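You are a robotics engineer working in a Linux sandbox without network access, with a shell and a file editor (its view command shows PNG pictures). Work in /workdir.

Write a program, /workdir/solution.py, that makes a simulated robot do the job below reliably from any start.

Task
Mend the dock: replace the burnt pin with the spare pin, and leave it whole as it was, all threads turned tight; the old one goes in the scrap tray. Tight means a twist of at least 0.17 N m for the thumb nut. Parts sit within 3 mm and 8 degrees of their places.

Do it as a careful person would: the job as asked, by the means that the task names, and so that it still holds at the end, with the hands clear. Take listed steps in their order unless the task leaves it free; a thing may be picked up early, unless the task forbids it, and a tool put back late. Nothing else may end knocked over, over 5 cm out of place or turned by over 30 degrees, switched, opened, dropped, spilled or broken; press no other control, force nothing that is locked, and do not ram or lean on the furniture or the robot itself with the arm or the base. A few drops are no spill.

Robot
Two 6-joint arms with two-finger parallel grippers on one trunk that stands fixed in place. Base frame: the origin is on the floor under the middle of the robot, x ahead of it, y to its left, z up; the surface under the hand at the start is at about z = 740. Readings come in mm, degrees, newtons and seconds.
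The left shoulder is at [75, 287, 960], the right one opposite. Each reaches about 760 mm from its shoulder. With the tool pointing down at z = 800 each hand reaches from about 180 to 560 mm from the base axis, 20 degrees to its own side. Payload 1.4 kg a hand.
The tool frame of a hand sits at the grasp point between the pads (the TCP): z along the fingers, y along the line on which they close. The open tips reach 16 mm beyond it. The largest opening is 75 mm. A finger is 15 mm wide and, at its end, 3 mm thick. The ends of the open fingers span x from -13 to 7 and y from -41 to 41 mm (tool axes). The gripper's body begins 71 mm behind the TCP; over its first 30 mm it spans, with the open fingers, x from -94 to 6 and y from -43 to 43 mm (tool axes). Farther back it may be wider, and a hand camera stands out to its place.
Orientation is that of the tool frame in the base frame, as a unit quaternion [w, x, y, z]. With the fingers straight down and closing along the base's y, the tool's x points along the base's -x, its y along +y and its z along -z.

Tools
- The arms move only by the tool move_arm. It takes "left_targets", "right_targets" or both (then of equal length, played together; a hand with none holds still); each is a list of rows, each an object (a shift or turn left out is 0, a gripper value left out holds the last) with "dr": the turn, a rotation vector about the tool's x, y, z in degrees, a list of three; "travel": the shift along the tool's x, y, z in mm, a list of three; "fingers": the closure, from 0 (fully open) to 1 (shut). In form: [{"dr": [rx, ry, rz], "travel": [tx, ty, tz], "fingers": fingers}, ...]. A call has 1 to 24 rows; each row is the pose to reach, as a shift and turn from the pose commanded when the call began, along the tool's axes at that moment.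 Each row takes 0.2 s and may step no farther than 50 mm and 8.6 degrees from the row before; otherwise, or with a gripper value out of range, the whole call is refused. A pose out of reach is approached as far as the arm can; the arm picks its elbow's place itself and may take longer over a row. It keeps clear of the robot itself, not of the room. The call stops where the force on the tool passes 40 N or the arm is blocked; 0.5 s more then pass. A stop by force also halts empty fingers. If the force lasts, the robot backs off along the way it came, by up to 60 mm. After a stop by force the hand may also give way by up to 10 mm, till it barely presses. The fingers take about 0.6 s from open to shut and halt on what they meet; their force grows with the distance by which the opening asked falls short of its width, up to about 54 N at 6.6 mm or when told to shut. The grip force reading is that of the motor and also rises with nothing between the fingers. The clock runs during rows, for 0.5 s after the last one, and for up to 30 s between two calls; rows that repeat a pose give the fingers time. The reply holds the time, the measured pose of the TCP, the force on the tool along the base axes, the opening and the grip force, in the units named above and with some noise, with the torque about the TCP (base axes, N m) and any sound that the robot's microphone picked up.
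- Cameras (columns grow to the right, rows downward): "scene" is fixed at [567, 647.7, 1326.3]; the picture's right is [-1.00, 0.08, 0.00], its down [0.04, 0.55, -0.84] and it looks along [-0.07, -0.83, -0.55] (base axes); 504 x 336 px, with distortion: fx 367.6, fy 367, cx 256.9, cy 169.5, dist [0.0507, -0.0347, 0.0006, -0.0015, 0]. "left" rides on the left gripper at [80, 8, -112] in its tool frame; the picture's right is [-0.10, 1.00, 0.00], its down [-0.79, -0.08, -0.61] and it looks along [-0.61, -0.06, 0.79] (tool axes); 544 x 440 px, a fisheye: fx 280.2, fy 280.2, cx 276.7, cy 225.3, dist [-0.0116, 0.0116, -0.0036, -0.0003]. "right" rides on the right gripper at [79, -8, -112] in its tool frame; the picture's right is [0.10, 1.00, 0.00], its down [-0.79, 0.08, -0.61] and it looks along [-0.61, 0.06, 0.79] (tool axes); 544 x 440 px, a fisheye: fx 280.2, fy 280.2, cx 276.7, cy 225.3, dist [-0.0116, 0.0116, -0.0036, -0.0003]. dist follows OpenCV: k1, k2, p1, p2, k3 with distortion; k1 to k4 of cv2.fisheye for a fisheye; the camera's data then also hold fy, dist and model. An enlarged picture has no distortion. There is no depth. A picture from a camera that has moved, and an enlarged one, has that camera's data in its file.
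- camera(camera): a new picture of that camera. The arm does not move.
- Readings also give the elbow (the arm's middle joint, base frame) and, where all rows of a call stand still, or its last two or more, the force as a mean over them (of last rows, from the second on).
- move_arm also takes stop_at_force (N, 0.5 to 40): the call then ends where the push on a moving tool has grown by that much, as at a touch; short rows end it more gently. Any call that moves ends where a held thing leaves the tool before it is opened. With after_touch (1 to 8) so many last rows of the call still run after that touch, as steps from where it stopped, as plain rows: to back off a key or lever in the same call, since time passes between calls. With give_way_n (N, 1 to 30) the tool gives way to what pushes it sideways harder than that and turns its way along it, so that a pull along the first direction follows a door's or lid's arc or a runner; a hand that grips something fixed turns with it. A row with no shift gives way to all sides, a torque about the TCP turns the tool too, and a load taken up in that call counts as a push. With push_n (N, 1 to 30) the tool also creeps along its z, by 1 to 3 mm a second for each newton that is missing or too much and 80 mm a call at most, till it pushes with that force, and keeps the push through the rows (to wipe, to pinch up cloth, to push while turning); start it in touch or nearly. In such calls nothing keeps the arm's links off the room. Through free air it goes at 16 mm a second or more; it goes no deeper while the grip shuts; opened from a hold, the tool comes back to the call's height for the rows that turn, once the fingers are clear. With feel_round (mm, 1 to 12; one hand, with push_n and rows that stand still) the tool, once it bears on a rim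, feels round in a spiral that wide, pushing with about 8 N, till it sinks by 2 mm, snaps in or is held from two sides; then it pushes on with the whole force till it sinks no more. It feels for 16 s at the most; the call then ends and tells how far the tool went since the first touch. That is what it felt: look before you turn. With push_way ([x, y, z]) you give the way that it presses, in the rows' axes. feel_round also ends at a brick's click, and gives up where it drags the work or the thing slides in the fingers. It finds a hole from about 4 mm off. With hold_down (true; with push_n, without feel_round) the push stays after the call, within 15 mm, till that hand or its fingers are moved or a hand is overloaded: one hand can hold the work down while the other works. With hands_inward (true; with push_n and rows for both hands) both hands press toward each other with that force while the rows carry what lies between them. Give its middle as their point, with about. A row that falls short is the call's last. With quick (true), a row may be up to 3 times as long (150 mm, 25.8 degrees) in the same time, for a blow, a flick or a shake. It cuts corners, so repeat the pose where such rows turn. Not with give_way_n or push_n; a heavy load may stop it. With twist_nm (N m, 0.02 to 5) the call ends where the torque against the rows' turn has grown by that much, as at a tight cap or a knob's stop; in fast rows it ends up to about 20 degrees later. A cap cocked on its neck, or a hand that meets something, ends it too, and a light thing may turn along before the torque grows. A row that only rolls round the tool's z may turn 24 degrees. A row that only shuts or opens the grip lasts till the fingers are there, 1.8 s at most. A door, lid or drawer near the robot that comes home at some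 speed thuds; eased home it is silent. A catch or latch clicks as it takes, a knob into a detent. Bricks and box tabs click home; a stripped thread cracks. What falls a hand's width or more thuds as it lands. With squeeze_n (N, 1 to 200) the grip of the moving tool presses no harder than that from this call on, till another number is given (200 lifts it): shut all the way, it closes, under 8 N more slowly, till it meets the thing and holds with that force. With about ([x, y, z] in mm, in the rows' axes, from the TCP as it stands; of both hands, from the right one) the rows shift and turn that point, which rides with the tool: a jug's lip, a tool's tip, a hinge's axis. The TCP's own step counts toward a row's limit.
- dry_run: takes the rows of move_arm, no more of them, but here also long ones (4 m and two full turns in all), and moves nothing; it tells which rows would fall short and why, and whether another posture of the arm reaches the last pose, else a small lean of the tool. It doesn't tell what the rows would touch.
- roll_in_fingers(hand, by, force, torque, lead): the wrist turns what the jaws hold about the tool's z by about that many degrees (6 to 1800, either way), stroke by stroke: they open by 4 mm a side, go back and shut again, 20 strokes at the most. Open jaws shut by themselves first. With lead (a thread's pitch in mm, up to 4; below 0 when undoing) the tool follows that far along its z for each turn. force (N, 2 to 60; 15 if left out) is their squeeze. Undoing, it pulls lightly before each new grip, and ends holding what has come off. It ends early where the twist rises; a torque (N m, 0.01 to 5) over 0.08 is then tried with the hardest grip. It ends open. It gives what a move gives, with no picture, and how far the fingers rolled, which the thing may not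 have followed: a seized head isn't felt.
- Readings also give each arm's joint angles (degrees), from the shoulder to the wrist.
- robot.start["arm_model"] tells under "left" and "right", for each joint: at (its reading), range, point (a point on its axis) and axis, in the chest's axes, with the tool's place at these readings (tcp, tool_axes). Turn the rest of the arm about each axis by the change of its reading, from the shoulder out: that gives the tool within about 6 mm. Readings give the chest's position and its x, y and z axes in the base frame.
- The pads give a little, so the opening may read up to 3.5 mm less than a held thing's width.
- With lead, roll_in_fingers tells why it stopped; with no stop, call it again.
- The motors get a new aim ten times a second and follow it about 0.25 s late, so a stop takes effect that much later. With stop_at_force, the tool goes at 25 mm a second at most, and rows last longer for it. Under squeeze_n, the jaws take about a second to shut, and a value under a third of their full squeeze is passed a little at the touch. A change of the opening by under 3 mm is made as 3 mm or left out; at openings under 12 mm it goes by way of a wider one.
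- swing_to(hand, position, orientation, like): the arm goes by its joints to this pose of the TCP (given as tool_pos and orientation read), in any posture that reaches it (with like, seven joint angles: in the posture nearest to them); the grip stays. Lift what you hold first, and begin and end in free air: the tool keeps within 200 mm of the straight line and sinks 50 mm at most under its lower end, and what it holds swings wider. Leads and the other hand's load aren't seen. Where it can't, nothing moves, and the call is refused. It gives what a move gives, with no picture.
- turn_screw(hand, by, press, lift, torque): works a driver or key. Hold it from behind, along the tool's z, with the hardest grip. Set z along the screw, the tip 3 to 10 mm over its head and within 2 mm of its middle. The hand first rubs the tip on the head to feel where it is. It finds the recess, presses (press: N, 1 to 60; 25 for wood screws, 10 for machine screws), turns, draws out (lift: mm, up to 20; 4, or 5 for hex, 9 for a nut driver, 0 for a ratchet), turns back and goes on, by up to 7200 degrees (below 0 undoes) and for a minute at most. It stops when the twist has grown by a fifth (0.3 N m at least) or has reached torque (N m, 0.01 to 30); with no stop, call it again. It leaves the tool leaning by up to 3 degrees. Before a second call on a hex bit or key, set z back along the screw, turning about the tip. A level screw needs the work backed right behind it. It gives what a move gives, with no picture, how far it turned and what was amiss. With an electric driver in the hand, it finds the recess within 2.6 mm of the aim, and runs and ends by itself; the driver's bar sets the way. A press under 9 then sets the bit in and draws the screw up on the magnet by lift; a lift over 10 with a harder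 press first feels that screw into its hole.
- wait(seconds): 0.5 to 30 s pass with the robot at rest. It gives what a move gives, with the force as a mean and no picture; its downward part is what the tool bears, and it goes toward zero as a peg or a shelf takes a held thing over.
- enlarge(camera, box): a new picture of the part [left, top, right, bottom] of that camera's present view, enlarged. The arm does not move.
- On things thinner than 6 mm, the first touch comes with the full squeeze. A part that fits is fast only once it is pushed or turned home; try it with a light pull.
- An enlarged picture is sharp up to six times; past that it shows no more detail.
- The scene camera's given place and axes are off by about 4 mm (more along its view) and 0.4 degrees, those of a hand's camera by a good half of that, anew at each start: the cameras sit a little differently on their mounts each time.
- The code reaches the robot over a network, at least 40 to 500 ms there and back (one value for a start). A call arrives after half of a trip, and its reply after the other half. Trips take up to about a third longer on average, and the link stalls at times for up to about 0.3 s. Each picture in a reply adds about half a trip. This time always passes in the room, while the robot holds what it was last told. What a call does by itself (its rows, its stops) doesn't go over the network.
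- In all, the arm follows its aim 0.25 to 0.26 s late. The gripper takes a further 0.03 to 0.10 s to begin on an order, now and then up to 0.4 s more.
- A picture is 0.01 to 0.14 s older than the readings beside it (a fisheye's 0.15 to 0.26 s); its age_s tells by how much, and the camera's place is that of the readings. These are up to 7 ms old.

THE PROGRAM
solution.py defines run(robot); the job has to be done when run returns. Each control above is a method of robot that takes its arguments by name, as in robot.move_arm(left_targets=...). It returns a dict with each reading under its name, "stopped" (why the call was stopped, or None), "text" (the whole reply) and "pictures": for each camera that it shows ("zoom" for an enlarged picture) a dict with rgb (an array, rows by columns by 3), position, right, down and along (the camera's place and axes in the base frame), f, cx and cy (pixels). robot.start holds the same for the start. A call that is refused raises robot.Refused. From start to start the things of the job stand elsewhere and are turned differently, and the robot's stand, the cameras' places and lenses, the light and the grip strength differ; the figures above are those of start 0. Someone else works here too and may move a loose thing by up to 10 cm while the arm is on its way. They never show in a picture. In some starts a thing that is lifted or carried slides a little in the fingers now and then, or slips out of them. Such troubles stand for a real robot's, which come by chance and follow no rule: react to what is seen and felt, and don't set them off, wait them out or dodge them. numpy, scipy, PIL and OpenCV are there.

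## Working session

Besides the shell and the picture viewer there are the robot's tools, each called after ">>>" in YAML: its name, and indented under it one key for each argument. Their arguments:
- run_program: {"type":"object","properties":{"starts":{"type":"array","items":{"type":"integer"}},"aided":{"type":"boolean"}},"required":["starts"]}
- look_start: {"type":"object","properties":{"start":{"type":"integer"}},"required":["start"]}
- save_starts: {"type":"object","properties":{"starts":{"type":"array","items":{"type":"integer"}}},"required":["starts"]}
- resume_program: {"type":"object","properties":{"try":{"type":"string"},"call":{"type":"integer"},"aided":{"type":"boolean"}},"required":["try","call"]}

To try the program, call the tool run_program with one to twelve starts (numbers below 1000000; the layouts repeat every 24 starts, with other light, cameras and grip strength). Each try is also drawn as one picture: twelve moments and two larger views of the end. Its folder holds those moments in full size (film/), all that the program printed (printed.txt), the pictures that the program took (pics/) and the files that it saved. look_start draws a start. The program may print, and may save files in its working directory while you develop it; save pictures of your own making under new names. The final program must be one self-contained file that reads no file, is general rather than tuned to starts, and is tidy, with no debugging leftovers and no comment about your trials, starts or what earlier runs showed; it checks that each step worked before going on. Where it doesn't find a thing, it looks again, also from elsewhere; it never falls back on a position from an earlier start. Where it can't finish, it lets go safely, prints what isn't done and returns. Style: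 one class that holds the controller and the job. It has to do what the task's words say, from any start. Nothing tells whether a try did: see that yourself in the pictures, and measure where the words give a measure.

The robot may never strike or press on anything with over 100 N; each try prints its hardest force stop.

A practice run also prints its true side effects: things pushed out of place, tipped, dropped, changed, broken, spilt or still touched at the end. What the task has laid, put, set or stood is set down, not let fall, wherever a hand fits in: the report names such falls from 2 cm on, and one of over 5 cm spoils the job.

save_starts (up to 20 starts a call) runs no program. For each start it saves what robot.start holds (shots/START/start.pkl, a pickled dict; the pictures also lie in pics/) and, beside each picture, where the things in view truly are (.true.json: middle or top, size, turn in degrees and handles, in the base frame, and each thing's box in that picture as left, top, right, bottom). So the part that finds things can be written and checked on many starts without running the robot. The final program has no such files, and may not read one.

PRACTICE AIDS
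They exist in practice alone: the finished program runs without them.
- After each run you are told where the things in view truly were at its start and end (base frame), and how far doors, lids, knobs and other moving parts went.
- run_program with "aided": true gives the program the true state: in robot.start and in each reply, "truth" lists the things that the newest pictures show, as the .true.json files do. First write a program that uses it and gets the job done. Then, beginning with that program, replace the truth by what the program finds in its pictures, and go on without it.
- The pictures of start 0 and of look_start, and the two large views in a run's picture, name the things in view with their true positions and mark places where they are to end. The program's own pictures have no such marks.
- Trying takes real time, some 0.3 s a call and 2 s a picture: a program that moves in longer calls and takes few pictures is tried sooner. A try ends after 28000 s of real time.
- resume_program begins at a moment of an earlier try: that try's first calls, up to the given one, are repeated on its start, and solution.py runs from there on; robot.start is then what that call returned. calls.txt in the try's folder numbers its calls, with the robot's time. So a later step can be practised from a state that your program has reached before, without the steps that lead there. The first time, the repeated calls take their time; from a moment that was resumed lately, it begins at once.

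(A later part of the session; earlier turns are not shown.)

```bash
cd /workdir; cat src/c_things.py; sed -n 1,330p src/d_job.py
```

```text
# ---------------------------------------------------------------- the things, each in a frame at its foot

TABLE = 740.0
STUD_Y, LIVE_Y = 72.0, -23.0
STUD_TOP, SOCKET_TOP, THREAD, PITCH, NUT_WIDTH = 82.0, 38.0, 6.0, 1.0, 24.0
BASE_TOP, TRAY_FLOOR = 22.0, 4.0


def pin(colour, tip):
    return shape_of(rod(7, 0, 32, colour, bevel=1.0), rod(3, 32, 44, tip, bevel=1.2))


def post(y):
    angles, heights = grid(np.radians(np.arange(0, 360, 60)), (BASE_TOP, 54))
    hexagon = hull(np.c_[10 * np.cos(angles), y + 10 * np.sin(angles), heights], STEEL)
    return hexagon, rod(3, 54, STUD_TOP, STEEL, y, 1.0)


def socket(y):
    return lathe([(8.25, BASE_TOP), (10.5, BASE_TOP), (10.5, SOCKET_TOP), (8.25, SOCKET_TOP)], PALE, y)


DOCK = shape_of(block((-55, 55), (-100, 100), (0, 21.85), PALE, 1.25), *post(STUD_Y), *post(-STUD_Y),
                socket(0), socket(LIVE_Y))
BRIDGE = shape_of(block((-24, 24), (-86, 86), (0, 10), ORANGE))
RING = shape_of(lathe([(45.9, 0), (53.95, 0), (53.95, 16.9), (51.9, 19), (48.9, 19), (45.9, 15)], DARK),
                *[block((-12, 12), ys, (0, 6), DARK, 0.5) for ys in ((-84, -50), (50, 84))])
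NUT = shape_of(rod(12.48, 14, 25, DARK), rod(7, 0, 14, BRASS))
TRAY = shape_of(*[block(xs, (-51, 51), (0, 35), RED) for xs in ((-45, -42), (42, 45))],
                *[block((-41, 41), ys, (0, 35), RED) for ys in ((-55, -52), (52, 55))],
                block((-43, 43), (-53, 53), (0, TRAY_FLOOR), RED))

ROUND_ABOUT = spin(np.arange(0, 360, 15.0))


def grasp_of(sites, sink, width, opening):
    """A way to grip. The fingers close along the y of one of the sites, with their tips lower by sink."""
    return Record(sites=sites, sink=sink, width=width, opening=opening)


def thing_of(name, shape, colour, seat=None, entry=0.0, grasps=(), tilts=(0,)):
    """A thing that can be moved.

    Its seat is its place in the dock, and it meets the dock at the height entry above that. The first of its
    grasps is the usual one. After a fall it has about one of the tilts."""
    return Record(name=name, shape=shape, colour=colour, seat=seat, entry=entry, grasps=grasps, tilts=tilts,
                  round=all(solid.round for solid in shape.solids), pose=None, last=None,
                  seated=False, tight=False, trapped=False)


def end_to_end(length):
    return grasp_of(shift(z=length / 2) @ twist([[0, 0, 0, 90, 0, 0], [0, 0, 0, -90, 0, 0]]), 5.5, length, length + 14)


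def pin_of(name, colour, tip, y):
    grasps = [grasp_of(ROUND_ABOUT @ shift(z=25.5), 5.5, 14, 28), end_to_end(44)]
    return thing_of(name, pin(colour, tip), colour, shift(0, y, BASE_TOP), SOCKET_TOP - BASE_TOP, grasps, (0, 90))


def nut_of(name, y):
    grasps = [grasp_of(ROUND_ABOUT @ shift(z=20), 4.5, NUT_WIDTH, 42), end_to_end(25)]
    return thing_of(name, NUT, DARK, shift(0, y, 70), STUD_TOP - 70, grasps, (0, 69, 90, 180))


def ring_of():
    sites = np.concatenate([ROUND_ABOUT @ shift(0, y, 12.5) for y in (-50, 50)])
    return thing_of("ring", RING, DARK, shift(z=64), STUD_TOP - 64, [grasp_of(sites, 5, 7.5, 26)], (0, 22, 45))


def bridge_of():
    sites = np.concatenate([shift(0, np.arange(-60, 61, 15.0), 5) @ spin(yaw) for yaw in (-90, 90)])
    return thing_of("bridge", BRIDGE, ORANGE, shift(z=54), STUD_TOP - 54, [grasp_of(sites, 3, 48, 68)], (0, 22, 45))


def lowest(shape, poses):
    return (poses[..., 2, :3] @ shape.outermost.T).min(-1) + poses[..., 2, 3]


def tipped(thing, tilt, headings, rolls=0.0):
    """Poses in which a thing touches the ground with its middle over the origin: rolled, tilted, then turned."""
    headings, rolls = grid(headings, rolls)
    poses = spin(headings) @ twist([0, 0, 0, 0, tilt, 0]) @ spin(rolls) @ shift(*-thing.shape.centre)
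    return shift(z=-lowest(thing.shape, poses)) @ poses


def grips_of(thing, grasp, placed):
    """The poses of the tool, in the frame of a thing that lies so, in which it can use a grasp, and their costs."""
    sites = placed @ grasp.sites
    sites = sites[np.abs(sites[:, 2, 1]) < (0.4 if thing.round else 0.6)]
    index, leans = grid(np.arange(len(sites)), np.arange(-45, 53, 7.5))
    points, ways = sites[index, :3, 3], sites[index, :3, 1]
    sinks = np.minimum(grasp.sink, points[:, 2] - lowest(thing.shape, placed) - 1.5)
    tools = pad_at(np.outer(-sinks, UP), bearing(ways) - 90, leans)
    grips = inv(placed) @ pose(turn(np.degrees(np.cross(tools[:, :3, 1], ways))), points) @ tools
    off_middle = np.abs(np.cross(apply(placed, thing.shape.centre) - points, ways)[:, 2])
    costs = off_middle / 40 + 3 * np.abs(ways[:, 2]) + 4 * (grasp is not thing.grasps[0])
    free = room(gripper(grasp.opening), grips, [(thing.shape, np.eye(4))], 3) > 2
    return grips[free], costs[free]


def tilt_of(placed):
    return angle_between(placed[..., :3, 2], UP)


def levelled(placed):
    return shift(*placed[:2, 3], TABLE) @ spin(bearing(placed[:3, 1]) - 90)


def unspun(placed):
    """The same pose of a round thing, spun about its own axis till its y is level."""
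    return placed @ spin(np.degrees(np.arctan2(placed[2, 1], placed[2, 0])) if tilt_of(placed) % 170 > 10 else 0.0)


# ---------------------------------------------------------------- the job

CELL = 5.0
CELLS = np.stack(np.meshgrid(np.arange(200, 760, CELL), np.arange(-620, 620, CELL), TABLE, indexing="ij"), -1)[:, :, 0]
HOVER, WIDE = 22.0, 66.0
NUT_GRIP, NUT_OPEN, SNUG, TIGHT = (0, 0, 16.5), 38, 0.2, 0.3


def crossed(poses, costs, ways, extra=0.0):
    """Each of the poses with each of the ways in which a thing can be turned there, and what they cost."""
    return (poses[:, None] @ ways).reshape(-1, 4, 4), (costs[:, None] + extra + np.zeros(len(ways))).ravel()


def merit(found):
    return found.share


class DockMender:
    """The controller of both arms, of which one works at a time, and the job that they do.

    InterruptedError ends a step that has to be begun anew, and RuntimeError the job."""

    def __init__(self, robot):
        self.robot, self.reading = robot, robot.start
        self.arms = [arm_of(name, robot.start) for name in ("right", "left")]
        self.nuts = [nut_of("first thumb nut", -STUD_Y), nut_of("second thumb nut", STUD_Y)]
        self.ring, self.bridge = ring_of(), bridge_of()
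        self.burnt, self.spare = pin_of("burnt pin", DARK, DARK, 0), pin_of("spare pin", RED, BRASS, 0)
        self.live, self.tray = pin_of("blue pin", BLUE, BRASS, LIVE_Y), thing_of("scrap tray", TRAY, RED)
        self.things = [*self.nuts, self.ring, self.bridge, self.burnt, self.live, self.spare, self.tray]
        self.dock, self.held, self.hold, self.grasp, self.pictures = None, None, None, None, []
        self.clear, self.surveyed = np.zeros(CELLS.shape[:2], bool), False

    # ------------------------------------------------------------ where things are

    def joints(self):
        arm = self.arm
        seeds = np.array(self.reading[arm.name + "_joint angles"])[JOINTS]
        return solve(arm, read_pose(self.reading, arm.name), seeds, arm.range + (-20, 20))[0]

    def tool(self):
        return true_pose(self.arm, self.joints())

    def eye(self):
        return self.tool() @ self.arm.mount

    def heading(self, near):
        return near + wrap(bearing(self.tool()[:3, 1]) - 90 - near)

    def width(self):
        return self.reading[self.arm.name + "_width"]

    def hands(self):
        """The arms that can do the next move."""
        return [self.arm] if self.held else [arm for arm in self.arms if arm.calibrated]

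    def bodies(self, *but):
        """The dock and the things that lie in known places."""
        known = [thing for thing in self.things if thing.pose is not None and not any(thing is one for one in but)]
        return [(DOCK, self.dock)] * (self.dock is not None) + [(thing.shape, thing.pose) for thing in known]

    def hand_in_view(self, load=True):
        into = inv(self.arm.mount)
        hand = [(gripper(round(self.width()), margin=1.2), into)]
        return hand + ([(self.held.shape, into @ self.hold)] if self.held and load else [])

    def in_view(self, *but):
        """All that the camera may see, in its frame."""
        into = inv(self.eye())
        return (self.hand_in_view(not any(self.held is one for one in but))
                + [(shape, into @ placed) for shape, placed in self.bodies(*but)])

    def clearance(self, shape, poses, limit, *but, floor=TABLE):
        return np.minimum(lowest(shape, poses) - floor, room(shape, poses, self.bodies(*but), limit))

    def lose(self, thing, where):
        thing.pose, thing.last, thing.seated = None, where, False

    # ------------------------------------------------------------ moving

    def send(self, commands, width=None, **options):
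        """Plays commanded poses as rows, and notices when the load has slipped out."""
        arm = self.arm
        rows = [{"travel": row[:3].tolist(), "dr": row[3:].tolist()} for row in twist_of(inv(arm.command) @ commands)]
        if width is not None:
            rows[0]["fingers"] = float(np.clip(1 - width / 75, 0, 1))
        self.reading = self.robot.move_arm(**{arm.name + "_targets": rows}, **options)
        short = self.reading["stopped"] or "out of reach" in self.reading["text"]
        arm.command = read_pose(self.reading, arm.name) if short else commands[-1]
        self.check_load()
        return not short

    def wait(self, seconds):
        self.reading = self.robot.wait(seconds=seconds)
        self.check_load()

    def check_load(self):
        if self.held and self.width() < self.grasp.width / 3:
            thing, self.held = self.held, None
            self.lose(thing, self.tool() @ self.hold)
            raise InterruptedError(f"the {thing.name} slipped out")

    def follow(self, path, width=None, first=False, **options):
        """Follows rows of joint angles; the fingers take a width on the way, or else first."""
        commands = displaced(links(self.arm, path)[0], self.arm.lead)
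        return self.send(np.concatenate([self.arm.command[None]] * first + [commands]), width, quick=True, **options)

    def glide(self, goal, step=5.0):
        """Goes straight to a pose that is near."""
        arm = self.arm
        way = offset(displaced(links(arm, joints_for(arm, goal, 0.5)[0])[0], arm.lead), arm.command)
        share = np.linspace(0, 1, int(min(size(way) / step, 20)) + 3)[1:, None]
        return self.send(displaced(arm.command, way * share ** 2 * (3 - 2 * share)), quick=True)

    def fingers(self, width, squeeze=200):
        self.send(self.arm.command[None], width, squeeze_n=squeeze)

    def travel(self, goal, width=None):
        """Goes to a pose in an arc that is high enough to keep the hand and its load clear."""
        arm, ends = self.arm, np.array([self.tool(), shift(z=4) @ goal])
        hand, share = gripper(round(max(self.width(), width or 0))), np.linspace(0, 1, 40)[:, None]
        weights = share ** np.arange(4) * (1 - share) ** np.arange(3, -1, -1) * (1, 3, 3, 1)
        first, last, best = self.joints(), joints_for(arm, ends[1])[0], (-np.inf, None)
        for ceiling in ends[:, 2, 3].min() + np.arange(0, 330, 25):
            path = weights @ [first, *joints_for(arm, shift(z=np.maximum(ceiling - ends[:, 2, 3], 0)) @ ends)[0], last]
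            tools = true_pose(arm, path)
            gaps = self.clearance(hand, tools, 25, floor=TABLE + 30)
            if self.held:
                gaps = np.minimum(gaps, self.clearance(self.held.shape, tools @ self.hold, 25, floor=TABLE + 30))
            away = [size((tools - end)[:, :2, 3]) + size(offset(tools, end)[:, 3:]) for end in ends]
            spare = (gaps - np.minimum(22, np.minimum(gaps[0] + away[0] / 3, gaps[-1] + away[1] / 3))).min()
            best = max(best, (spare, path), key=lambda option: option[0])
            if spare > -2.5:
                break
        arm.lead = arm.lead * (0.5, 0.5, 1, 0.5, 0.5, 0)
        if not self.follow(paced(best[1], True), width):
            raise InterruptedError("the arm was stopped on its way")

    def rest_pose(self, arm):
        side = np.sign(arm.points[0, 1])
        return pose(aim(25 * side, 10), arm.points[0] * (1, 1, 0) + (230, 110 * side, TABLE + 250))

    def use(self, arm):
        """Changes hands; the idle arm waits at its own side."""
        if arm is not self.arm:
            self.travel(self.rest_pose(self.arm))
            self.arm = arm

    def steer(self, goal, across=0.0, height=0.0):
        """Glides to a pose and adds these shares of what is missing to the lead; gives what is missing."""
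        if not self.glide(goal):
            raise InterruptedError("the arm was stopped")
        miss, limit = offset(goal, self.tool()), np.repeat([20, 4], 3)
        self.arm.lead = np.clip(self.arm.lead + miss * np.insert(np.full(5, across), 2, height), -limit, limit)
        return miss

    def lower(self, goal, tolerance=2.0):
        """Lowers the tool through free air onto a pose; tells whether nothing was in the way.

        The joints' friction is steady only while the arm keeps sinking, so it starts higher up for a second go."""
        for _ in range(3):
            if self.tool()[2, 3] - goal[2, 3] < 15:
                self.steer(shift(z=25) @ goal)
            for height, share in ((12, 0.9), (8, 0.5), (4, 0.3), (0, 0.0)):
                miss = self.steer(shift(z=height) @ goal, 0.7, share)
                if miss[2] < -6 and height < 12:
                    return False
            if size(miss[:2]) < tolerance and abs(miss[2]) < 3:
                break
        return True

    def press(self, goal, depth=4.0):
        """Lowers the tool till it bears lightly on something; gives how far it then is above the goal."""
        height = above = self.tool()[2, 3] - goal[2, 3]
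        while height > -depth:
            height, before = max(height - 5, -depth), above
            above = height - self.steer(shift(z=height) @ goal)[2]
            if above - height > 5 and before - above < 1.5:
                break
        return above

    def feel(self):
        """Feels round under a light push till the load sinks. Only a stop tells where the command is after that."""
        command = self.arm.command
        if self.send(np.array([command] * 2), push_n=7, feel_round=4, push_way=(-command[2, :3]).tolist()):
            self.send(shift(z=[-4, -8]) @ command, stop_at_force=0.5)

    def rise(self, height):
        """Draws the hand straight up; tells whether it came free."""
        goal = shift(z=height) @ self.tool()
        self.glide(shift(z=6) @ goal)
        return goal[2, 3] - self.tool()[2, 3] < max(10, height / 3)

    # ------------------------------------------------------------ seeing

    def snap(self, pause=1.0):
        self.wait(pause)
        self.pictures = [picture_of(self.robot.camera(camera=self.arm.name)["pictures"][self.arm.name])]

    def zoom(self, point, radius):
        """Adds an enlargement of what lies round a point."""
        whole, seen = self.pictures[0], apply(inv(self.eye()), point)
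        at, half = project(whole, seen), max(45, whole.focal[0] * radius / size(seen))
        if inside(whole, at, 12):
            box = np.r_[np.maximum(at - half, 0), np.minimum(at + half, whole.corner)].astype(int).tolist()
            reply = self.robot.enlarge(camera=self.arm.name, box=box)
            self.pictures.append(picture_of(reply["pictures"]["zoom"], whole))

    def look(self, *spots):
        """Takes a picture and enlarges spots of it, then measures the load and the true pose of the hand."""
        for wary in (True, False):
            self.snap()
            if self.take_bearings(wary):
                break
        for spot in spots:
            self.zoom(*spot)
        if self.held:
            self.measure_load()
        if spots:
            self.take_bearings(False)
        self.map_mat()

    def take_bearings(self, wary):
        """Corrects the hand's pose by the dock; if wary, it refuses a pose so far off that the arm may be swinging."""
        arm, joints = self.arm, self.joints()
        expected = predict(arm, joints, 0.1)
        tool, seated = self.tool(), [thing for thing in self.things if thing.seated]
        over, into = carry_over(inv(self.dock) @ tool), inv(tool @ arm.mount)
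        riders = [(thing.shape, inv(self.dock) @ thing.pose) for thing in seated]
        others = self.hand_in_view() + [(shape, into @ placed) for shape, placed in self.bodies(*seated)[1:]]
        found = match(self.pictures, DOCK, into @ self.dock, over @ expected @ over.T, others, riders)
        if found.expected < 40:
            return True
        if found.share < 0.45:
            return False
        seen = self.dock @ inv(arm.mount @ found.pose)
        jump = twist_of(inv(tool) @ seen)
        if wary and jump @ inv(expected) @ jump > 30:
            return False
        correct(arm, joints, seen, inv(over) @ found.covariance @ inv(over).T)
        for thing, local in zip(seated, found.riders):
            if self.pictures[1:] and not thing.round:
                thing.pose = self.dock @ levelled(local) @ shift(z=thing.seat[2, 3] - TABLE)
        return True

    def map_mat(self):
        """Notes which cells of the table show the bare mat."""
        whole, points = self.pictures[0], apply(inv(self.eye()), CELLS.reshape(-1, 3))
        pixels = project(whole, points)
        seen = inside(whole, pixels, 8) & (size(points) < 520)
        seen[seen] = cast(self.in_view(), unit(points[seen]))[0] == FAR
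        seen = cv2.erode(seen.reshape(self.clear.shape).astype(np.uint8), np.ones((5, 5))) > 0
        self.clear[seen] = likeness(whole, MAT, pixels).reshape(self.clear.shape)[seen] > 0.4

    def measure_load(self):
        """Measures how the load sits in the fingers, where it may have slid or swung about their line."""
        thing, into = self.held, inv(self.arm.mount)
        pivot, others, options = carry_over(inv(self.hold) @ shift(*PAD)), self.in_view(thing), []
        for slide, swing in ((1.0, 2.0), (4.0, 8.0), (8.0, 25.0)):
            covariance = pivot @ spread(slide, 0.4, slide, 0.7 + swing / 8, swing, 0.7 + swing / 8) @ pivot.T
            options.append(match(self.pictures, thing.shape, into @ self.hold, covariance, others))
            if options[-1].share > 0.7:
                break
        found = max(options, key=lambda option: option.share)
        if found.share > 0.4:
            self.hold = self.arm.mount @ found.pose

    def measure(self, thing, guess, across=5.0, height=2.0, tilt=1.5):
        """Fits a thing that lies near a guess; the result holds its pose in the base frame."""
        eye = self.eye()
        covariance = level_spread(guess, across, height, tilt, across)
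        found = match(self.pictures, thing.shape, inv(eye) @ guess, covariance, self.in_view(thing))
        found.pose = unspun(eye @ found.pose) if thing.round else eye @ found.pose
        found.good = found.share > 0.55 and found.count > 25
        return found

    def exposed(self, thing, placed):
        """The share of a thing that is in the picture and hidden by nothing else."""
        points = apply(inv(self.eye()) @ placed, thing.shape.points)
        free = cast(self.in_view(thing), unit(points))[0] > size(points) - 2
        return (free & inside(self.pictures[0], project(self.pictures[0], points), 4)).mean()

    def patches(self, thing):
        """The rays to each patch of a thing's colour that nothing known explains, and that is about its size."""
        whole, eye = self.pictures[0], self.eye()
        rows, columns = np.nonzero(whole.colours[thing.colour] > 0.5)
        pixels = np.c_[columns, rows].astype(float)
        rays = rays_of(whole, pixels)
        colours, ways = cast(self.in_view(thing), rays)[1], rays @ eye[:3, :3].T
        reach = (TABLE + 20 - eye[2, 3]) / np.minimum(ways[:, 2], -1e-3)
        points = eye[:3, 3] + ways * reach[:, None]
        keep = (inside(whole, pixels, 4) & (colours != thing.colour) & (colours != OTHER)
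                & ((points > CELLS[0, 0]) & (points < CELLS[-1, -1]))[:, :2].all(1))
        mask = np.zeros(whole.rgb.shape[:2], np.uint8)
        mask[rows[keep], columns[keep]] = 1
        mask = cv2.morphologyEx(mask, cv2.MORPH_OPEN, np.ones((3, 3)))
        joined = cv2.dilate(mask, np.ones((3, 3) if thing.round else (19, 19)))
        labels = (cv2.connectedComponents(joined)[1] * mask)[rows, columns]
        areas = np.bincount(labels, (reach / whole.focal[0]) ** 2, 1) / thing.shape.radius ** 2
        return [ways[labels == label] for label in range(1, len(areas)) if 0.06 < areas[label] < 4]

    def placings(self, thing, ways, tilt, levels):
        """Poses in which a thing with that tilt would fill a patch: a row for each turn, a column for each level."""
        eye, shape = self.eye()[:3, 3], thing.shape
        headings = np.arange(0, 360, 20 if thing.round else 45) if tilt % 180 else 0
        rolls = 0 if thing.round else np.arange(0, 180, 20)
        poses = shift(z=TABLE + levels) @ tipped(thing, tilt, headings, rolls)[:, None]
        middles = (poses @ np.append(shape.solids[0].centre if thing.round else shape.centre, 1))[..., :3] - eye
        slope = np.percentile(ways / ways[:, 2:], (1, 99), axis=0).mean(0)
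        return pose(position=slope * middles[..., 2:] - middles) @ poses

    def resting(self, thing, ways):
        """Poses in which a thing would fill a patch and touch the table or something on it."""
        found = []
        for tilt in thing.tilts:
            poses = self.placings(thing, ways, tilt, np.arange(84, -1, -2.0 if thing.round else -6.0))
            touch = self.clearance(thing.shape, poses.reshape(-1, 4, 4), 1, thing).reshape(poses.shape[:2]) < 0.5
            found += list(poses[:, 1:][touch[:, 1:] & ~touch[:, :-1]])
        return found

    def ranked(self, thing, guesses, slack, riders=()):
        """Guesses moved to where they best meet the picture, with their scores, the likeliest first.

        The slack is how far they may be off in height and in tilt."""
        eye, others, options = self.eye(), self.in_view(thing), []
        for guess in guesses:
            covariance = level_spread(guess, 2 + thing.shape.radius / 12, *slack, 7)
            group = [(shape, inv(eye) @ guess @ local) for shape, local in [(thing.shape, np.eye(4)), *riders]]
            score, placed = align(self.pictures[0], group, covariance, others, 120)
```

```bash
cd /workdir; sed -n 330,620p src/d_job.py
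```

```text
            score, placed = align(self.pictures[0], group, covariance, others, 120)
            options.append((score, eye @ placed))
        return sorted(options, key=lambda option: -option[0])

    def identify(self, thing, ways):
        """The pose in which a thing truly fills a patch, or None."""
        guesses = self.resting(thing, ways) + ([] if thing.seat is None else [self.seats(thing)[0][0]])
        slack = (3.0, 2.0) if thing.round or thing is self.tray else (8.0, 8.0)
        guesses = [guess for score, guess in self.ranked(thing, guesses, slack)[:6]
                   if score > 0.3 and self.exposed(thing, guess) > 0.6]
        if not guesses:
            return None
        self.pictures = self.pictures[:1]
        self.zoom(apply(guesses[0], thing.shape.centre), 1.3 * thing.shape.radius + 10)
        fits = [self.measure(thing, guess, 6.0, *slack) for guess in guesses]
        if thing is self.ring:
            turned = max(fits, key=merit).pose @ ROUND_ABOUT[:12]
            fits += [self.measure(thing, guess) for _, guess in self.ranked(thing, turned, (1, 1))[:2]]
        found = max(fits, key=merit)
        stands = abs(self.clearance(thing.shape, found.pose[None], 12, thing)[0]) < 12
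        return found.pose if found.good and found.share > 0.65 and stands else None

    def search(self, thing):
        """Looks for a thing anywhere in the last picture."""
        eye, patches = self.eye(), self.patches(thing)
        if thing.last is not None:
            patches.sort(key=lambda ways: angle_between(unit(ways.mean(0)), unit(thing.last[:3, 3] - eye[:3, 3])))
        for ways in patches if thing is self.burnt and self.tray.pose is not None else ():
            thing.pose = shift(*meet(eye, unit(ways.mean(0)), TABLE + 25)[:2], TABLE + TRAY_FLOOR)
            if self.in_tray(thing):
                return True
        thing.pose = None
        for ways in patches[:4]:
            if thing.pose is None:
                thing.pose = self.identify(thing, ways)
        if thing.pose is not None and not thing.round and thing.last is not None:
            thing.pose = thing.pose @ spin(180 * (thing.pose[:3, 1] @ thing.last[:3, 1] < 0))
            thing.pose = thing.pose @ spin(180 * (thing is self.bridge and self.way_round(thing.pose) < 0))
        thing.seated = thing.pose is not None and thing.seat is not None and self.is_seated(thing)
        return thing.pose is not None

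    def way_round(self, placed):
        """Whether the bridge's odd hole is where this pose has it (1) or opposite (-1); 0 if it can't be seen."""
        picture, into, contrasts = self.pictures[-1], inv(self.eye()), []
        xs, ys = grid(np.arange(-6, 6.1), np.arange(-6, 6.1))
        for y in (LIVE_Y, -LIVE_Y):
            points = apply(into @ placed, np.c_[xs, ys + y, 10 + 0 * xs])
            pixels = project(picture, points)
            hidden = cast(self.in_view(self.bridge, self.live, self.burnt), unit(points))[0] < size(points)
            if hidden.any() or not inside(picture, pixels, 2).all():
                return 0
            columns, rows = np.rint(pixels).astype(int).T
            contrasts.append(np.log(picture.rgb[rows, columns] + 8).std(0).mean())
        return int(contrasts[0] > 1.6 * contrasts[1]) - int(contrasts[1] > 1.6 * contrasts[0])

    def view(self, point, distance, aside=0.0, arms=None):
        """Brings a hand's camera to look at a point; tells whether any arm could."""
        options = []
        for arm in arms or self.hands():
            swivels, leans, further = grid(aside + np.array([-15, 0, 15]), np.arange(-5, 51, 5), (1, 1.2, 1.5))
            rotations = aim(radial(arm, point) + swivels, leans)
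            ahead = arm.mount[:3, 3] + np.outer(distance * further, unit(np.array([-0.27, 0, 1])))
            tools = pose(rotations, point - (rotations @ ahead[..., None])[..., 0])
            costs = strain(arm, tools) + 3 * further + (arm is not self.arm) + np.abs(swivels - aside) / 50
            costs[self.clearance(gripper(round(WIDE)), tools, 30, floor=TABLE + 40) < 25] = np.inf
            options.append((costs.min(), arm, tools[costs.argmin()]))
        cost, arm, tool = min(options, key=lambda option: option[0])
        if cost < np.inf:
            self.use(arm)
            self.travel(tool, None if self.held else WIDE)
        return cost < np.inf

    def locate(self, thing):
        """Finds a thing: where it was last, from several sides, and then all over the table."""
        middle = self.dock[:3, 3]
        views = [] if thing.last is None else [(np.r_[thing.last[:2, 3], TABLE], 260, aside) for aside in (0, 55, -55)]
        views += [(middle + (x, y, 0), 330, aside) for aside in (0, 45, -45)
                  for x, y in ((-60, -130), (70, -60), (-60, 160), (40, 300), (0, -300), (-180, 0))]
        for view in views:
            if thing.pose is None and self.view(*view):
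                self.look()
                self.search(thing)
        if thing.pose is None:
            raise RuntimeError(f"the {thing.name} is nowhere to be seen")

    # ------------------------------------------------------------ the first look round

    def calibrate_camera(self):
        """Measures how the camera sits on its mount, by the fingers in its picture."""
        self.zoom(apply(self.tool(), (-8, 0, 0)), 62)
        hand = gripper(round(self.width(), 1), DARK)
        found = match(self.pictures, hand, inv(self.arm.mount), spread(3, 3, 3, 0.3, 0.3, 0.3), [])
        if found.share > 0.6:
            self.arm.mount = inv(found.pose)
        self.pictures = self.pictures[:1]
        return found.share > 0.6

    def sight_dock(self):
        """Finds the whole dock in the last picture; gives its pose in the frame of the camera, or None."""
        into, parts = inv(self.eye()), [self.bridge, self.ring, *self.nuts]
        riders = [(thing.shape, thing.seat) for thing in parts]
        around = [(shape, inv(self.bridge.seat) @ local) for shape, local in [(DOCK, np.eye(4)), *riders[1:]]]
        for ways in sorted(self.patches(self.bridge), key=len, reverse=True)[:3]:
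            guesses = self.placings(self.bridge, ways, 0, self.bridge.seat[2, 3:])[:, 0]
            for _, guess in self.ranked(self.bridge, guesses, (2, 1), around)[:2]:
                found = Record(pose=into @ guess @ inv(self.bridge.seat))
                for scale in (1.0, 0.5):
                    covariance = scale * spread(10, 10, 12, 4, 4, 4)
                    found = match(self.pictures, DOCK, found.pose, covariance, self.hand_in_view(), riders)
                if found.share > 0.65 and found.count > 100:
                    return found.pose
        return None

    def calibrate(self):
        """Ties the working arm to the dock; the first sighting also fixes where the dock is taken to stand."""
        arm, known = self.arm, [(thing, thing.pose) for thing in self.things]
        dock, self.dock = self.dock, None
        self.snap(1.5)
        for thing in self.things:
            thing.pose = None
        seen = self.sight_dock() if self.calibrate_camera() else None
        self.dock = dock
        for thing, placed in known:
            thing.pose = placed
        if seen is None:
            return False
        tool, placed = self.tool(), self.eye() @ seen
        if dock is None:
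            upright = pose(turn(np.degrees(np.cross(placed[:3, 2], UP))), tool[:3, 3]) @ shift(*-tool[:3, 3])
            self.set_dock(levelled(upright @ placed))
        if placed[:3, 1] @ self.dock[:3, 1] < 0:
            seen = seen @ spin(180)
        predict(arm, self.joints(), 0)
        correct(arm, self.joints(), self.dock @ inv(arm.mount @ seen), REMAINDER)
        arm.calibrated = True
        return True

    def set_dock(self, placed):
        self.dock = placed
        for thing in (*self.nuts, self.ring, self.bridge, self.burnt, self.live):
            thing.pose, thing.seated = placed @ thing.seat, True

    def find_dock(self):
        spots = [np.array([x, y, TABLE]) for x in (470, 380, 580) for y in (100, 300, -60)]
        for spot, arm in product(spots, self.arms):
            if self.view(spot * (1, np.sign(arm.points[0, 1]), 1), 350, arms=[arm]) and self.calibrate():
                return
        raise RuntimeError("the dock is nowhere to be seen")

    def survey(self):
        """Finds the dock with each hand, which way round it stands, and what lies about it."""
        for self.arm in self.arms[::-1]:
            self.travel(self.rest_pose(self.arm), WIDE)
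        self.find_dock()
        way, middle = 0, self.dock[:3, 3]
        far, near = sorted(self.arms, key=lambda arm: -size(arm.points[0] - middle))
        for arm in (far, near):
            looks = 0
            for distance, aside in ((330, 0), (270, 40), (250, -35), (400, 20), (230, 0), (400, -20)):
                if looks >= 2 and (way or arm is far):
                    break
                if self.view(middle, distance, aside, [arm]) and (arm.calibrated or self.calibrate()):
                    self.look((self.bridge.pose[:3, 3], 70))
                    looks, way = looks + 1, way + self.way_round(self.bridge.pose)
                    for thing in (self.tray, self.spare):
                        if thing.pose is None:
                            self.search(thing)
        if not way:
            raise RuntimeError("the holes in the bridge can't be made out")
        self.set_dock(self.dock @ spin(180 * (way < 0)))
        for thing in (self.tray, self.spare):
            self.locate(thing)
        self.surveyed = True

    # ------------------------------------------------------------ planning

    def hover_height(self, thing, placed):
        """How far a thing has to rise from a pose to be clear of the dock or the tray."""
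        heights = np.arange(0, 70, 2.0)
        gaps = room(thing.shape, shift(z=heights) @ placed, self.bodies(thing), 3)
        near_tray = self.tray.pose is not None and size((placed - self.tray.pose)[:2, 3]) < 60
        return HOVER + max(heights[gaps < 2.9].max(initial=0), 30 * near_tray)

    def awkwardness(self, arm, thing, grasp, tools, rise):
        """The cost of coming down to grips from that height: the arm's strain, and the want of room for the hand."""
        costs = posture(arm, tools)
        for height in (0, rise + 8):
            good = np.isfinite(costs)
            costs[good] = np.maximum(costs[good], strain(arm, shift(z=height) @ tools[good]))
        for height, need, limit in ((0, -4 if self.held else 0.7, 2), (8, 1, 14), (rise / 2, 1, 2), (rise, 1, 2)):
            good = np.isfinite(costs)
            gaps = self.clearance(gripper(grasp.opening), shift(z=height) @ tools[good], limit, thing)
            costs[good] += np.where(gaps < need, np.inf, (limit - gaps) / 5)
        return costs

    def best_move(self, thing, placed, goals, costs, margin=0.4):
        """The cheapest arm, grip and goal, within a margin, for taking a thing from a pose to a goal; or None."""
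        best, rise = None, self.hover_height(thing, goals[0])
        for grasp, arm in product([self.grasp] if self.held else thing.grasps, self.hands()):
            if best and margin == np.inf:
                break
            if self.held:
                grips, first = inv(self.hold)[None], np.zeros(1)
            else:
                grips, first = grips_of(thing, grasp, placed)
                first += self.awkwardness(arm, thing, grasp, placed @ grips, self.hover_height(thing, placed))
                first += 0.7 * (arm is not self.arm)
            grip, goal = grid(np.flatnonzero(np.isfinite(first)), np.arange(len(goals)))
            squared = spin((thing.round and grasp is thing.grasps[0]) * (90 - bearing(grips[:, :3, 1])))
            tools = goals[goal] @ (squared @ grips)[grip]
            bounds = first[grip] + costs[goal] + posture(arm, tools)
            bounds[lowest(gripper(grasp.opening), tools) < TABLE - 2] = np.inf
            order = np.argsort(bounds)[:min(2400, np.isfinite(bounds).sum())]
            for batch in np.array_split(order, range(150, len(order), 150)):
                if not len(batch) or best and bounds[batch[0]] > best.cost - margin:
                    break
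                second = self.awkwardness(arm, thing, grasp, tools[batch], rise)
                total = first[grip[batch]] + second + costs[goal[batch]]
                if total.min() < (best.cost if best else np.inf):
                    choice = batch[total.argmin()]
                    best = Record(cost=total.min(), arm=arm, grasp=grasp, grip=grips[grip[choice]],
                                  goal=goals[goal[choice]] @ squared[grip[choice]])
        return best

    def is_free(self, thing, poses):
        """Whether there is bare mat for a thing at these poses, with room round it for the fingers."""
        taken = cv2.morphologyEx((~self.clear).astype(np.uint8), cv2.MORPH_OPEN, np.ones((2, 2)))
        gaps = CELL * cv2.distanceTransform(np.pad(1 - taken[1:-1, 1:-1], 1), cv2.DIST_L2, 3)
        cells = np.rint((apply(poses, thing.shape.points[::7]) - CELLS[0, 0])[..., :2] / CELL).astype(int)
        cells = np.clip(cells, 0, np.array(gaps.shape) - 1)
        free = gaps[cells[..., 0], cells[..., 1]].min(1) > 15
        free[free] = room(thing.shape, poses[free], self.bodies(thing), 36) > 35
        return free

    def spots(self, thing, tilt=0):
        """Free places on the mat where a thing can be set down with that tilt, and their costs."""
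        step, (x, y) = 40.0 if tilt else 20.0, self.dock[:2, 3]
        xs, ys = grid(np.arange(310, 620, step), np.arange(-480, 481, step))
        turns = np.arange(0, 360, 45) if tilt % 180 else np.array([0] if thing.round else [0, 20, -20, 180])
        ways = tipped(thing, tilt, bearing(self.dock[:3, 1]) - 90 + turns)
        poses, costs = crossed(shift(xs, ys, TABLE), np.hypot(xs - x, ys - y) / 150 + ramp(xs - x, -60, 40),
                               ways, ramp(abs(turns), 0, 40) * (not tilt))
        free = np.flatnonzero(self.is_free(thing, poses))
        order = free[np.argsort(costs[free])[:60 if len(turns) == 1 else 200]]
        return crossed(poses[order], costs[order], ROUND_ABOUT[::12 if tilt % 180 else 2 if thing.round else 24])

    def seats(self, thing):
        """The poses in which a thing is at home in the dock; a nut first rests on top of its thread."""
        seat = self.dock @ shift(z=THREAD * (thing.shape is NUT)) @ thing.seat
        if thing is self.ring:
            return crossed(seat[None], np.zeros(1), spin(np.array([0.0, 180.0])), (0, 2))
        return crossed(seat[None], np.zeros(1), ROUND_ABOUT if thing.round else ROUND_ABOUT[:1])

    def scrap_places(self, pin):
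        """Poses in which a pin stands or lies in the tray, and their costs."""
        xs, ys = grid((-15, 0, 15), (-22, 0, 22))
        ways = np.concatenate([tipped(pin, tilt, np.arange(0, 360, 15)) for tilt in (0, 90, -90)])
        return crossed(self.tray.pose @ shift(xs, ys, TRAY_FLOOR), np.hypot(xs, ys) / 60, ways)

    def stops(self, thing, tilt, goals):
        """Some of the spots for a thing with that tilt from which it can go on to one of the goals."""
        held, self.held = self.held, None
        poses, costs = self.spots(thing, tilt)
        costs, tried = costs + size((poses - goals[0][0])[:, :2, 3]) / 150, {}
        for index in np.argsort(costs):
            key = tuple(poses[index, :3, 2 * thing.round:].ravel().round(1))
            if key not in tried and sum(tried.values()) < 8 and len(tried) < 60:
                tried[key] = self.best_move(thing, poses[index], *goals, np.inf) is not None
            costs[index] += 0 if tried.get(key) else np.inf
        self.held = held
        return poses[np.isfinite(costs)], costs[np.isfinite(costs)]

    def stages(self, thing, places):
        """The goals for a move, the best first: the places themselves, then ever earlier stops on the way to them."""
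        goals = places(thing)
        yield goals
        for tilt in (0, 90, 180)[:1 + thing.round + (thing.shape is NUT)]:
            yield self.stops(thing, tilt, goals)
            goals = self.spots(thing, tilt)
            yield goals

    def plan(self, thing, places):
        """The next move that brings a thing to one of its places, or else nearer to them."""
        for stage, (goals, costs) in enumerate(self.stages(thing, places)):
            move = self.best_move(thing, thing.pose, goals, costs) if len(goals) else None
            if move:
                move.final = stage == 0
                return move
        fallen = thing.shape is NUT and not (self.held or thing.seated or self.is_aside(thing))
        if fallen and self.bridge.seated and not thing.trapped:
            thing.trapped = True
```

```bash
cd /workdir; sed -n 620,900p src/d_job.py
```

```text
            thing.trapped = True
            raise InterruptedError(f"the {thing.name} can't be reached while the bridge is on")
        raise RuntimeError(f"there is no way to move the {thing.name}")

    # ------------------------------------------------------------ handling things

    def spot_of(self, thing, placed):
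        return apply(placed, thing.shape.centre), thing.shape.radius + 12

    def has_moved(self, thing, tolerance):
        """Measures a thing anew; tells whether it lies farther than the tolerance from where it was thought to be."""
        believed = thing.pose
        found = self.measure(thing, believed)
        thing.pose = found.pose
        if not found.good:
            self.lose(thing, believed)
            self.search(thing)
            raise InterruptedError(f"the {thing.name} is not where it was")
        return size(offset(thing.pose, believed)) > tolerance

    def pick(self, thing, move):
        """Measures a thing from close by, grips it and lifts it clear."""
        self.use(move.arm)
        self.grasp = move.grasp
        rise, tool = self.hover_height(thing, thing.pose), thing.pose @ move.grip
        above = max(apply(thing.pose, thing.shape.points)[:, 2].max() - tool[2, 3], 0) + 16
        self.travel(shift(z=min(rise, 18) + above) @ tool, self.grasp.opening)
        self.look(self.spot_of(thing, thing.pose))
        if self.has_moved(thing, 12):
            raise InterruptedError(f"the {thing.name} has moved")
        placed, seated = thing.pose, thing.seated
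        if self.lower(placed @ move.grip):
            self.fingers(0)
        if abs(self.width() - self.grasp.width) > 2.5:
            self.let_go()
            raise InterruptedError(f"the fingers missed the {thing.name}")
        self.hold = inv(self.tool()) @ placed
        self.hold[1, 3] = inv(move.grip)[1, 3] if thing.round else self.hold[1, 3] - (self.hold @ move.grip)[1, 3]
        self.held, thing.pose, thing.seated = thing, None, False
        if not self.rise(rise):
            self.press(placed @ inv(self.hold), 0)
            self.let_go()
            thing.pose, thing.seated = placed, seated
            raise InterruptedError(f"the {thing.name} doesn't come free")

    def let_go(self):
        if self.held:
            self.held.pose = self.tool() @ self.hold
        self.held = None
        self.fingers(self.grasp.opening)
        self.rise(40)

    def insert(self, thing, goal):
        """Fits the load into its seat, and feels round where it catches; tells whether it went home."""
        entry = self.dock[2, 3] + thing.seat[2, 3] + thing.entry - goal[2, 3]
        mouths = [(0, 0, 0)] if thing.round else [(0, -STUD_Y, 0), (0, STUD_Y, 0)]
        spots = [(apply(goal, mouth) + UP * (entry + 12), 32) for mouth in mouths]
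        for _ in range(3):
            if not self.lower(shift(z=entry + 4) @ goal @ inv(self.hold), np.inf):
                return False
            self.look(*spots)
            if size((apply(self.tool() @ self.hold, mouths) - apply(goal, mouths))[:, :2]).max() < 1.6:
                break
        tool = goal @ inv(self.hold)
        self.steer(shift(z=entry + 1.5) @ tool, 0.7)
        for _ in range(3):
            if self.press(tool) < 2.5:
                return True
            self.feel()
        return self.press(tool) < 2.5

    def put(self, thing, places, move=None):
        """Carries the load to one of its places or to a stop on the way; failing that, it lays it aside."""
        for attempt, places in enumerate([places] * 4 + [self.spots] * 3):
            move = self.plan(thing, places) if attempt or not move else move
            goal, rise, kind = move.goal, self.hover_height(thing, move.goal), places if move.final else self.spots
            self.travel(shift(z=rise) @ goal @ move.grip)
            self.look(self.spot_of(thing, self.tool() @ self.hold))
            tool = goal @ inv(self.hold)
            if (size(offset(tool, goal @ move.grip)) > 10 or kind == self.scrap_places and self.has_moved(self.tray, 3)
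                    or kind == self.spots and not self.is_free(thing, goal[None])[0]):
                continue
            if kind != self.seats:
                self.steer(shift(z=11) @ tool, 0.7, 0.9)
                self.press(tool)
            elif not self.insert(thing, goal):
                self.rise(rise + goal[2, 3] - (self.tool() @ self.hold)[2, 3])
                continue
            return self.let_go()
        raise InterruptedError(f"the {thing.name} can't be put down")

    def check(self, thing):
        """Measures where a thing that was let go has come to rest."""
        believed = thing.pose
        self.look(self.spot_of(thing, believed))
        found = self.measure(thing, believed, 3.0, 3.0, 3.0)
        thing.pose = found.pose
        if not found.good:
            self.lose(thing, believed)
            if not self.search(thing):
                self.locate(thing)
        thing.seated = self.is_seated(thing)

    def is_seated(self, thing):
        away = inv(self.dock @ thing.seat) @ thing.pose
        return (size(away[:2, 3]) < 2.8 and -2 < away[2, 3] < 2 + THREAD * (thing.shape is NUT) and tilt_of(away) < 5
                and (thing.round or abs(away[1, 0]) < 0.07))

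    def is_aside(self, thing):
        return thing.pose is not None and room(thing.shape, thing.pose[None], [(DOCK, self.dock)], 12)[0] > 10

    def in_tray(self, thing):
        if thing.pose is None or self.tray.pose is None:
            return False
        return (np.abs(apply(inv(self.tray.pose) @ thing.pose, thing.shape.centre)) < (42, 52, 35)).all()

    def bring(self, thing, places):
        """Makes one move towards the places of a thing; what is lost is first looked for."""
        if places == self.scrap_places:
            self.locate(self.tray)
        if thing.pose is None and not self.held:
            return self.locate(thing)
        move = self.plan(thing, places)
        if not self.held:
            self.pick(thing, move)
        self.put(thing, places, move)
        self.check(thing)

    # ------------------------------------------------------------ the nuts

    def strokes_for(self, nut):
        """The arm, the lean and the run of headings with which the fingers can turn a nut furthest at a time."""
        options, point = [], apply(nut.pose, NUT_GRIP)
        for arm, lean in product(self.hands(), (11, 16, 22, 28, 34, 40)):
            headings = radial(arm, point) + np.arange(-130, 131, 10.0)
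            tools = pad_at(point, headings, lean)
            costs = np.maximum(strain(arm, tools), strain(arm, shift(z=30) @ tools))
            good = (costs < 3.5) & (self.clearance(gripper(NUT_OPEN), tools, 3, nut) > 1.5)
            runs = np.split(np.arange(len(good)), np.flatnonzero(~good))
            run = max((run[good[run]] for run in runs), key=len)
            if len(run) > 3:
                worth = len(run) / (1 + lean / 40) / (1 + 0.15 * (arm is not self.arm))
                options.append((worth, arm, lean, headings[run]))
        if not options:
            raise RuntimeError("a thumb nut is out of reach")
        return max(options, key=lambda option: option[0])[1:]

    def height_of(self, nut):
        return (nut.pose - self.dock @ nut.seat)[2, 3]

    def stroke(self, nut, lean, start, end, rise=0.0, hop=0.0):
        """Joint angles that take the pads round a nut from one heading to another, rising and hopping on the way."""
        share = np.linspace(0, 1, 23)
        heights = rise * share + hop * np.minimum(1, 6 * np.minimum(share, 1 - share))
        tools = pad_at(apply(nut.pose, NUT_GRIP), start + (end - start) * share, lean)
        return joints_for(self.arm, shift(z=heights) @ tools, 0.5)[0]

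    def wring(self, nut, lean, last):
        """Turns a gripped nut on in small steps, up to the last heading; tells whether it bears the full twist."""
        start = self.heading(last + 120)
        for heading in np.arange(start - 4, max(start - 30, last), -4):
            self.follow(self.stroke(nut, lean, heading, heading)[:5])
            if self.reading[self.arm.name + "_ft_torque"][2] > TIGHT:
                return True
        return False

    def screw(self, nut, turns):
        """Turns a nut on its stud stroke by stroke, upwards for turns above zero, and notes whether it is tight."""
        arm, lean, headings = self.strokes_for(nut)
        self.use(arm)
        self.grasp = nut.grasps[0]
        first, last = headings[[0, -1]] if turns > 0 else headings[[-1, 0]]
        count, tight = int(np.ceil(abs(turns) * 360 / abs(last - first))), False
        self.travel(shift(z=30) @ pad_at(apply(nut.pose, NUT_GRIP), first, lean), NUT_OPEN)
        self.look(self.spot_of(nut, nut.pose))
        free = self.lower(pad_at(apply(nut.pose, NUT_GRIP), first, lean))
        arm.lead[2] = 0
        for left in range(count * free, 0, -1):
            height = np.clip(self.height_of(nut) + PITCH * turns / count, 0, THREAD)
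            rise, end = height - self.height_of(nut), first + turns * 360 / count
            path = self.stroke(nut, lean, first, end, rise)
            free = self.follow(path if turns < 0 and height < 0.5 else paced(path), NUT_WIDTH - 7, first=True,
                               **({"twist_nm": SNUG} if turns < 0 else {}))
            if abs(self.width() - NUT_WIDTH) > 2.5 or not free and turns > 0:
                break
            nut.pose = shift(z=rise * free) @ nut.pose
            tight = not free and self.wring(nut, lean, last)
            if tight or left == 1:
                break
            path = self.stroke(nut, lean, end if free else self.heading(last + 120), first, hop=7)
            if not self.follow(paced(path), NUT_OPEN, first=True):
                break
            miss = offset(true_pose(arm, path[-1]), self.tool())
            arm.lead[:3] += np.clip(0.7 * miss[:3], -3, 3)
            arm.lead[2] = np.clip(arm.lead[2], -2, 3)
        self.let_go()
        self.check(nut)
        nut.tight = tight and nut.seated

    def take_off(self, thing):
        if thing.shape is NUT and thing.seated:
            self.screw(thing, max(THREAD - self.height_of(thing), 0.5) / PITCH + 0.3)
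        self.bring(thing, self.spots)

    def put_on(self, nut):
        """Sets a nut on its stud or screws it down; one that binds too high up is backed off again."""
        if not nut.seated:
            return self.bring(nut, self.seats)
        self.screw(nut, -self.height_of(nut) / PITCH - 1)
        if nut.tight and self.height_of(nut) > 2.8:
            self.screw(nut, 2)

    # ------------------------------------------------------------ the whole job

    def steps(self):
        """The steps that are left, judged by where things were last seen."""
        if not self.surveyed:
            yield "find the dock and its parts", self.survey
        for nut in self.nuts:
            nut.trapped = nut.trapped and not self.is_aside(nut)
        if not self.spare.seated or any(nut.trapped for nut in self.nuts):
            for thing in sorted((*self.nuts, self.ring, self.bridge), key=lambda thing: thing.trapped):
                if not self.is_aside(thing):
                    yield f"take off the {thing.name}", self.take_off, thing
        if not self.in_tray(self.burnt):
            yield "put the burnt pin in the scrap tray", self.bring, self.burnt, self.scrap_places
        for thing in (self.spare, self.bridge, self.ring):
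            if not (thing.seated and self.spare.seated):
                yield f"fit the {thing.name}", self.bring, thing, self.seats
        for nut in self.nuts:
            if not nut.tight:
                yield f"put on and tighten the {nut.name}", self.put_on, nut

    def attempt(self, action, *arguments):
        """Tries a step once. It is not given up while a load keeps the hands from being used freely."""
        try:
            action(*arguments)
        except (InterruptedError, self.robot.Refused) as trouble:
            print(f"Beginning anew: {trouble}.")
        except RuntimeError:
            if not self.held:
                raise
            self.unload()

    def unload(self):
        """Lays aside what the hand holds, or else sets it down where it is."""
        with suppress(RuntimeError, InterruptedError, self.robot.Refused):
            if self.held:
                self.put(self.held, self.spots)
        with suppress(InterruptedError, self.robot.Refused):
            if self.held:
                self.press(shift(z=TABLE - lowest(self.held.shape, self.tool() @ self.hold)) @ self.tool())
                self.let_go()

    def withdraw(self):
        self.unload()
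        with suppress(InterruptedError, self.robot.Refused):
            self.rise(20)
            self.travel(self.rest_pose(self.arm))

    def work(self):
        tries = Counter()
        try:
            while step := next(self.steps(), None):
                tries[step[0]] += 1
                if tries[step[0]] > 20:
                    raise RuntimeError(f"all tries to {step[0]} have failed")
                self.attempt(*step[1:])
        except RuntimeError as trouble:
            print(f"Stopped: {trouble}. Not done: {'; '.join(step[0] for step in self.steps())}.")
        finally:
            self.withdraw()


def run(robot):
    DockMender(robot).work()
```

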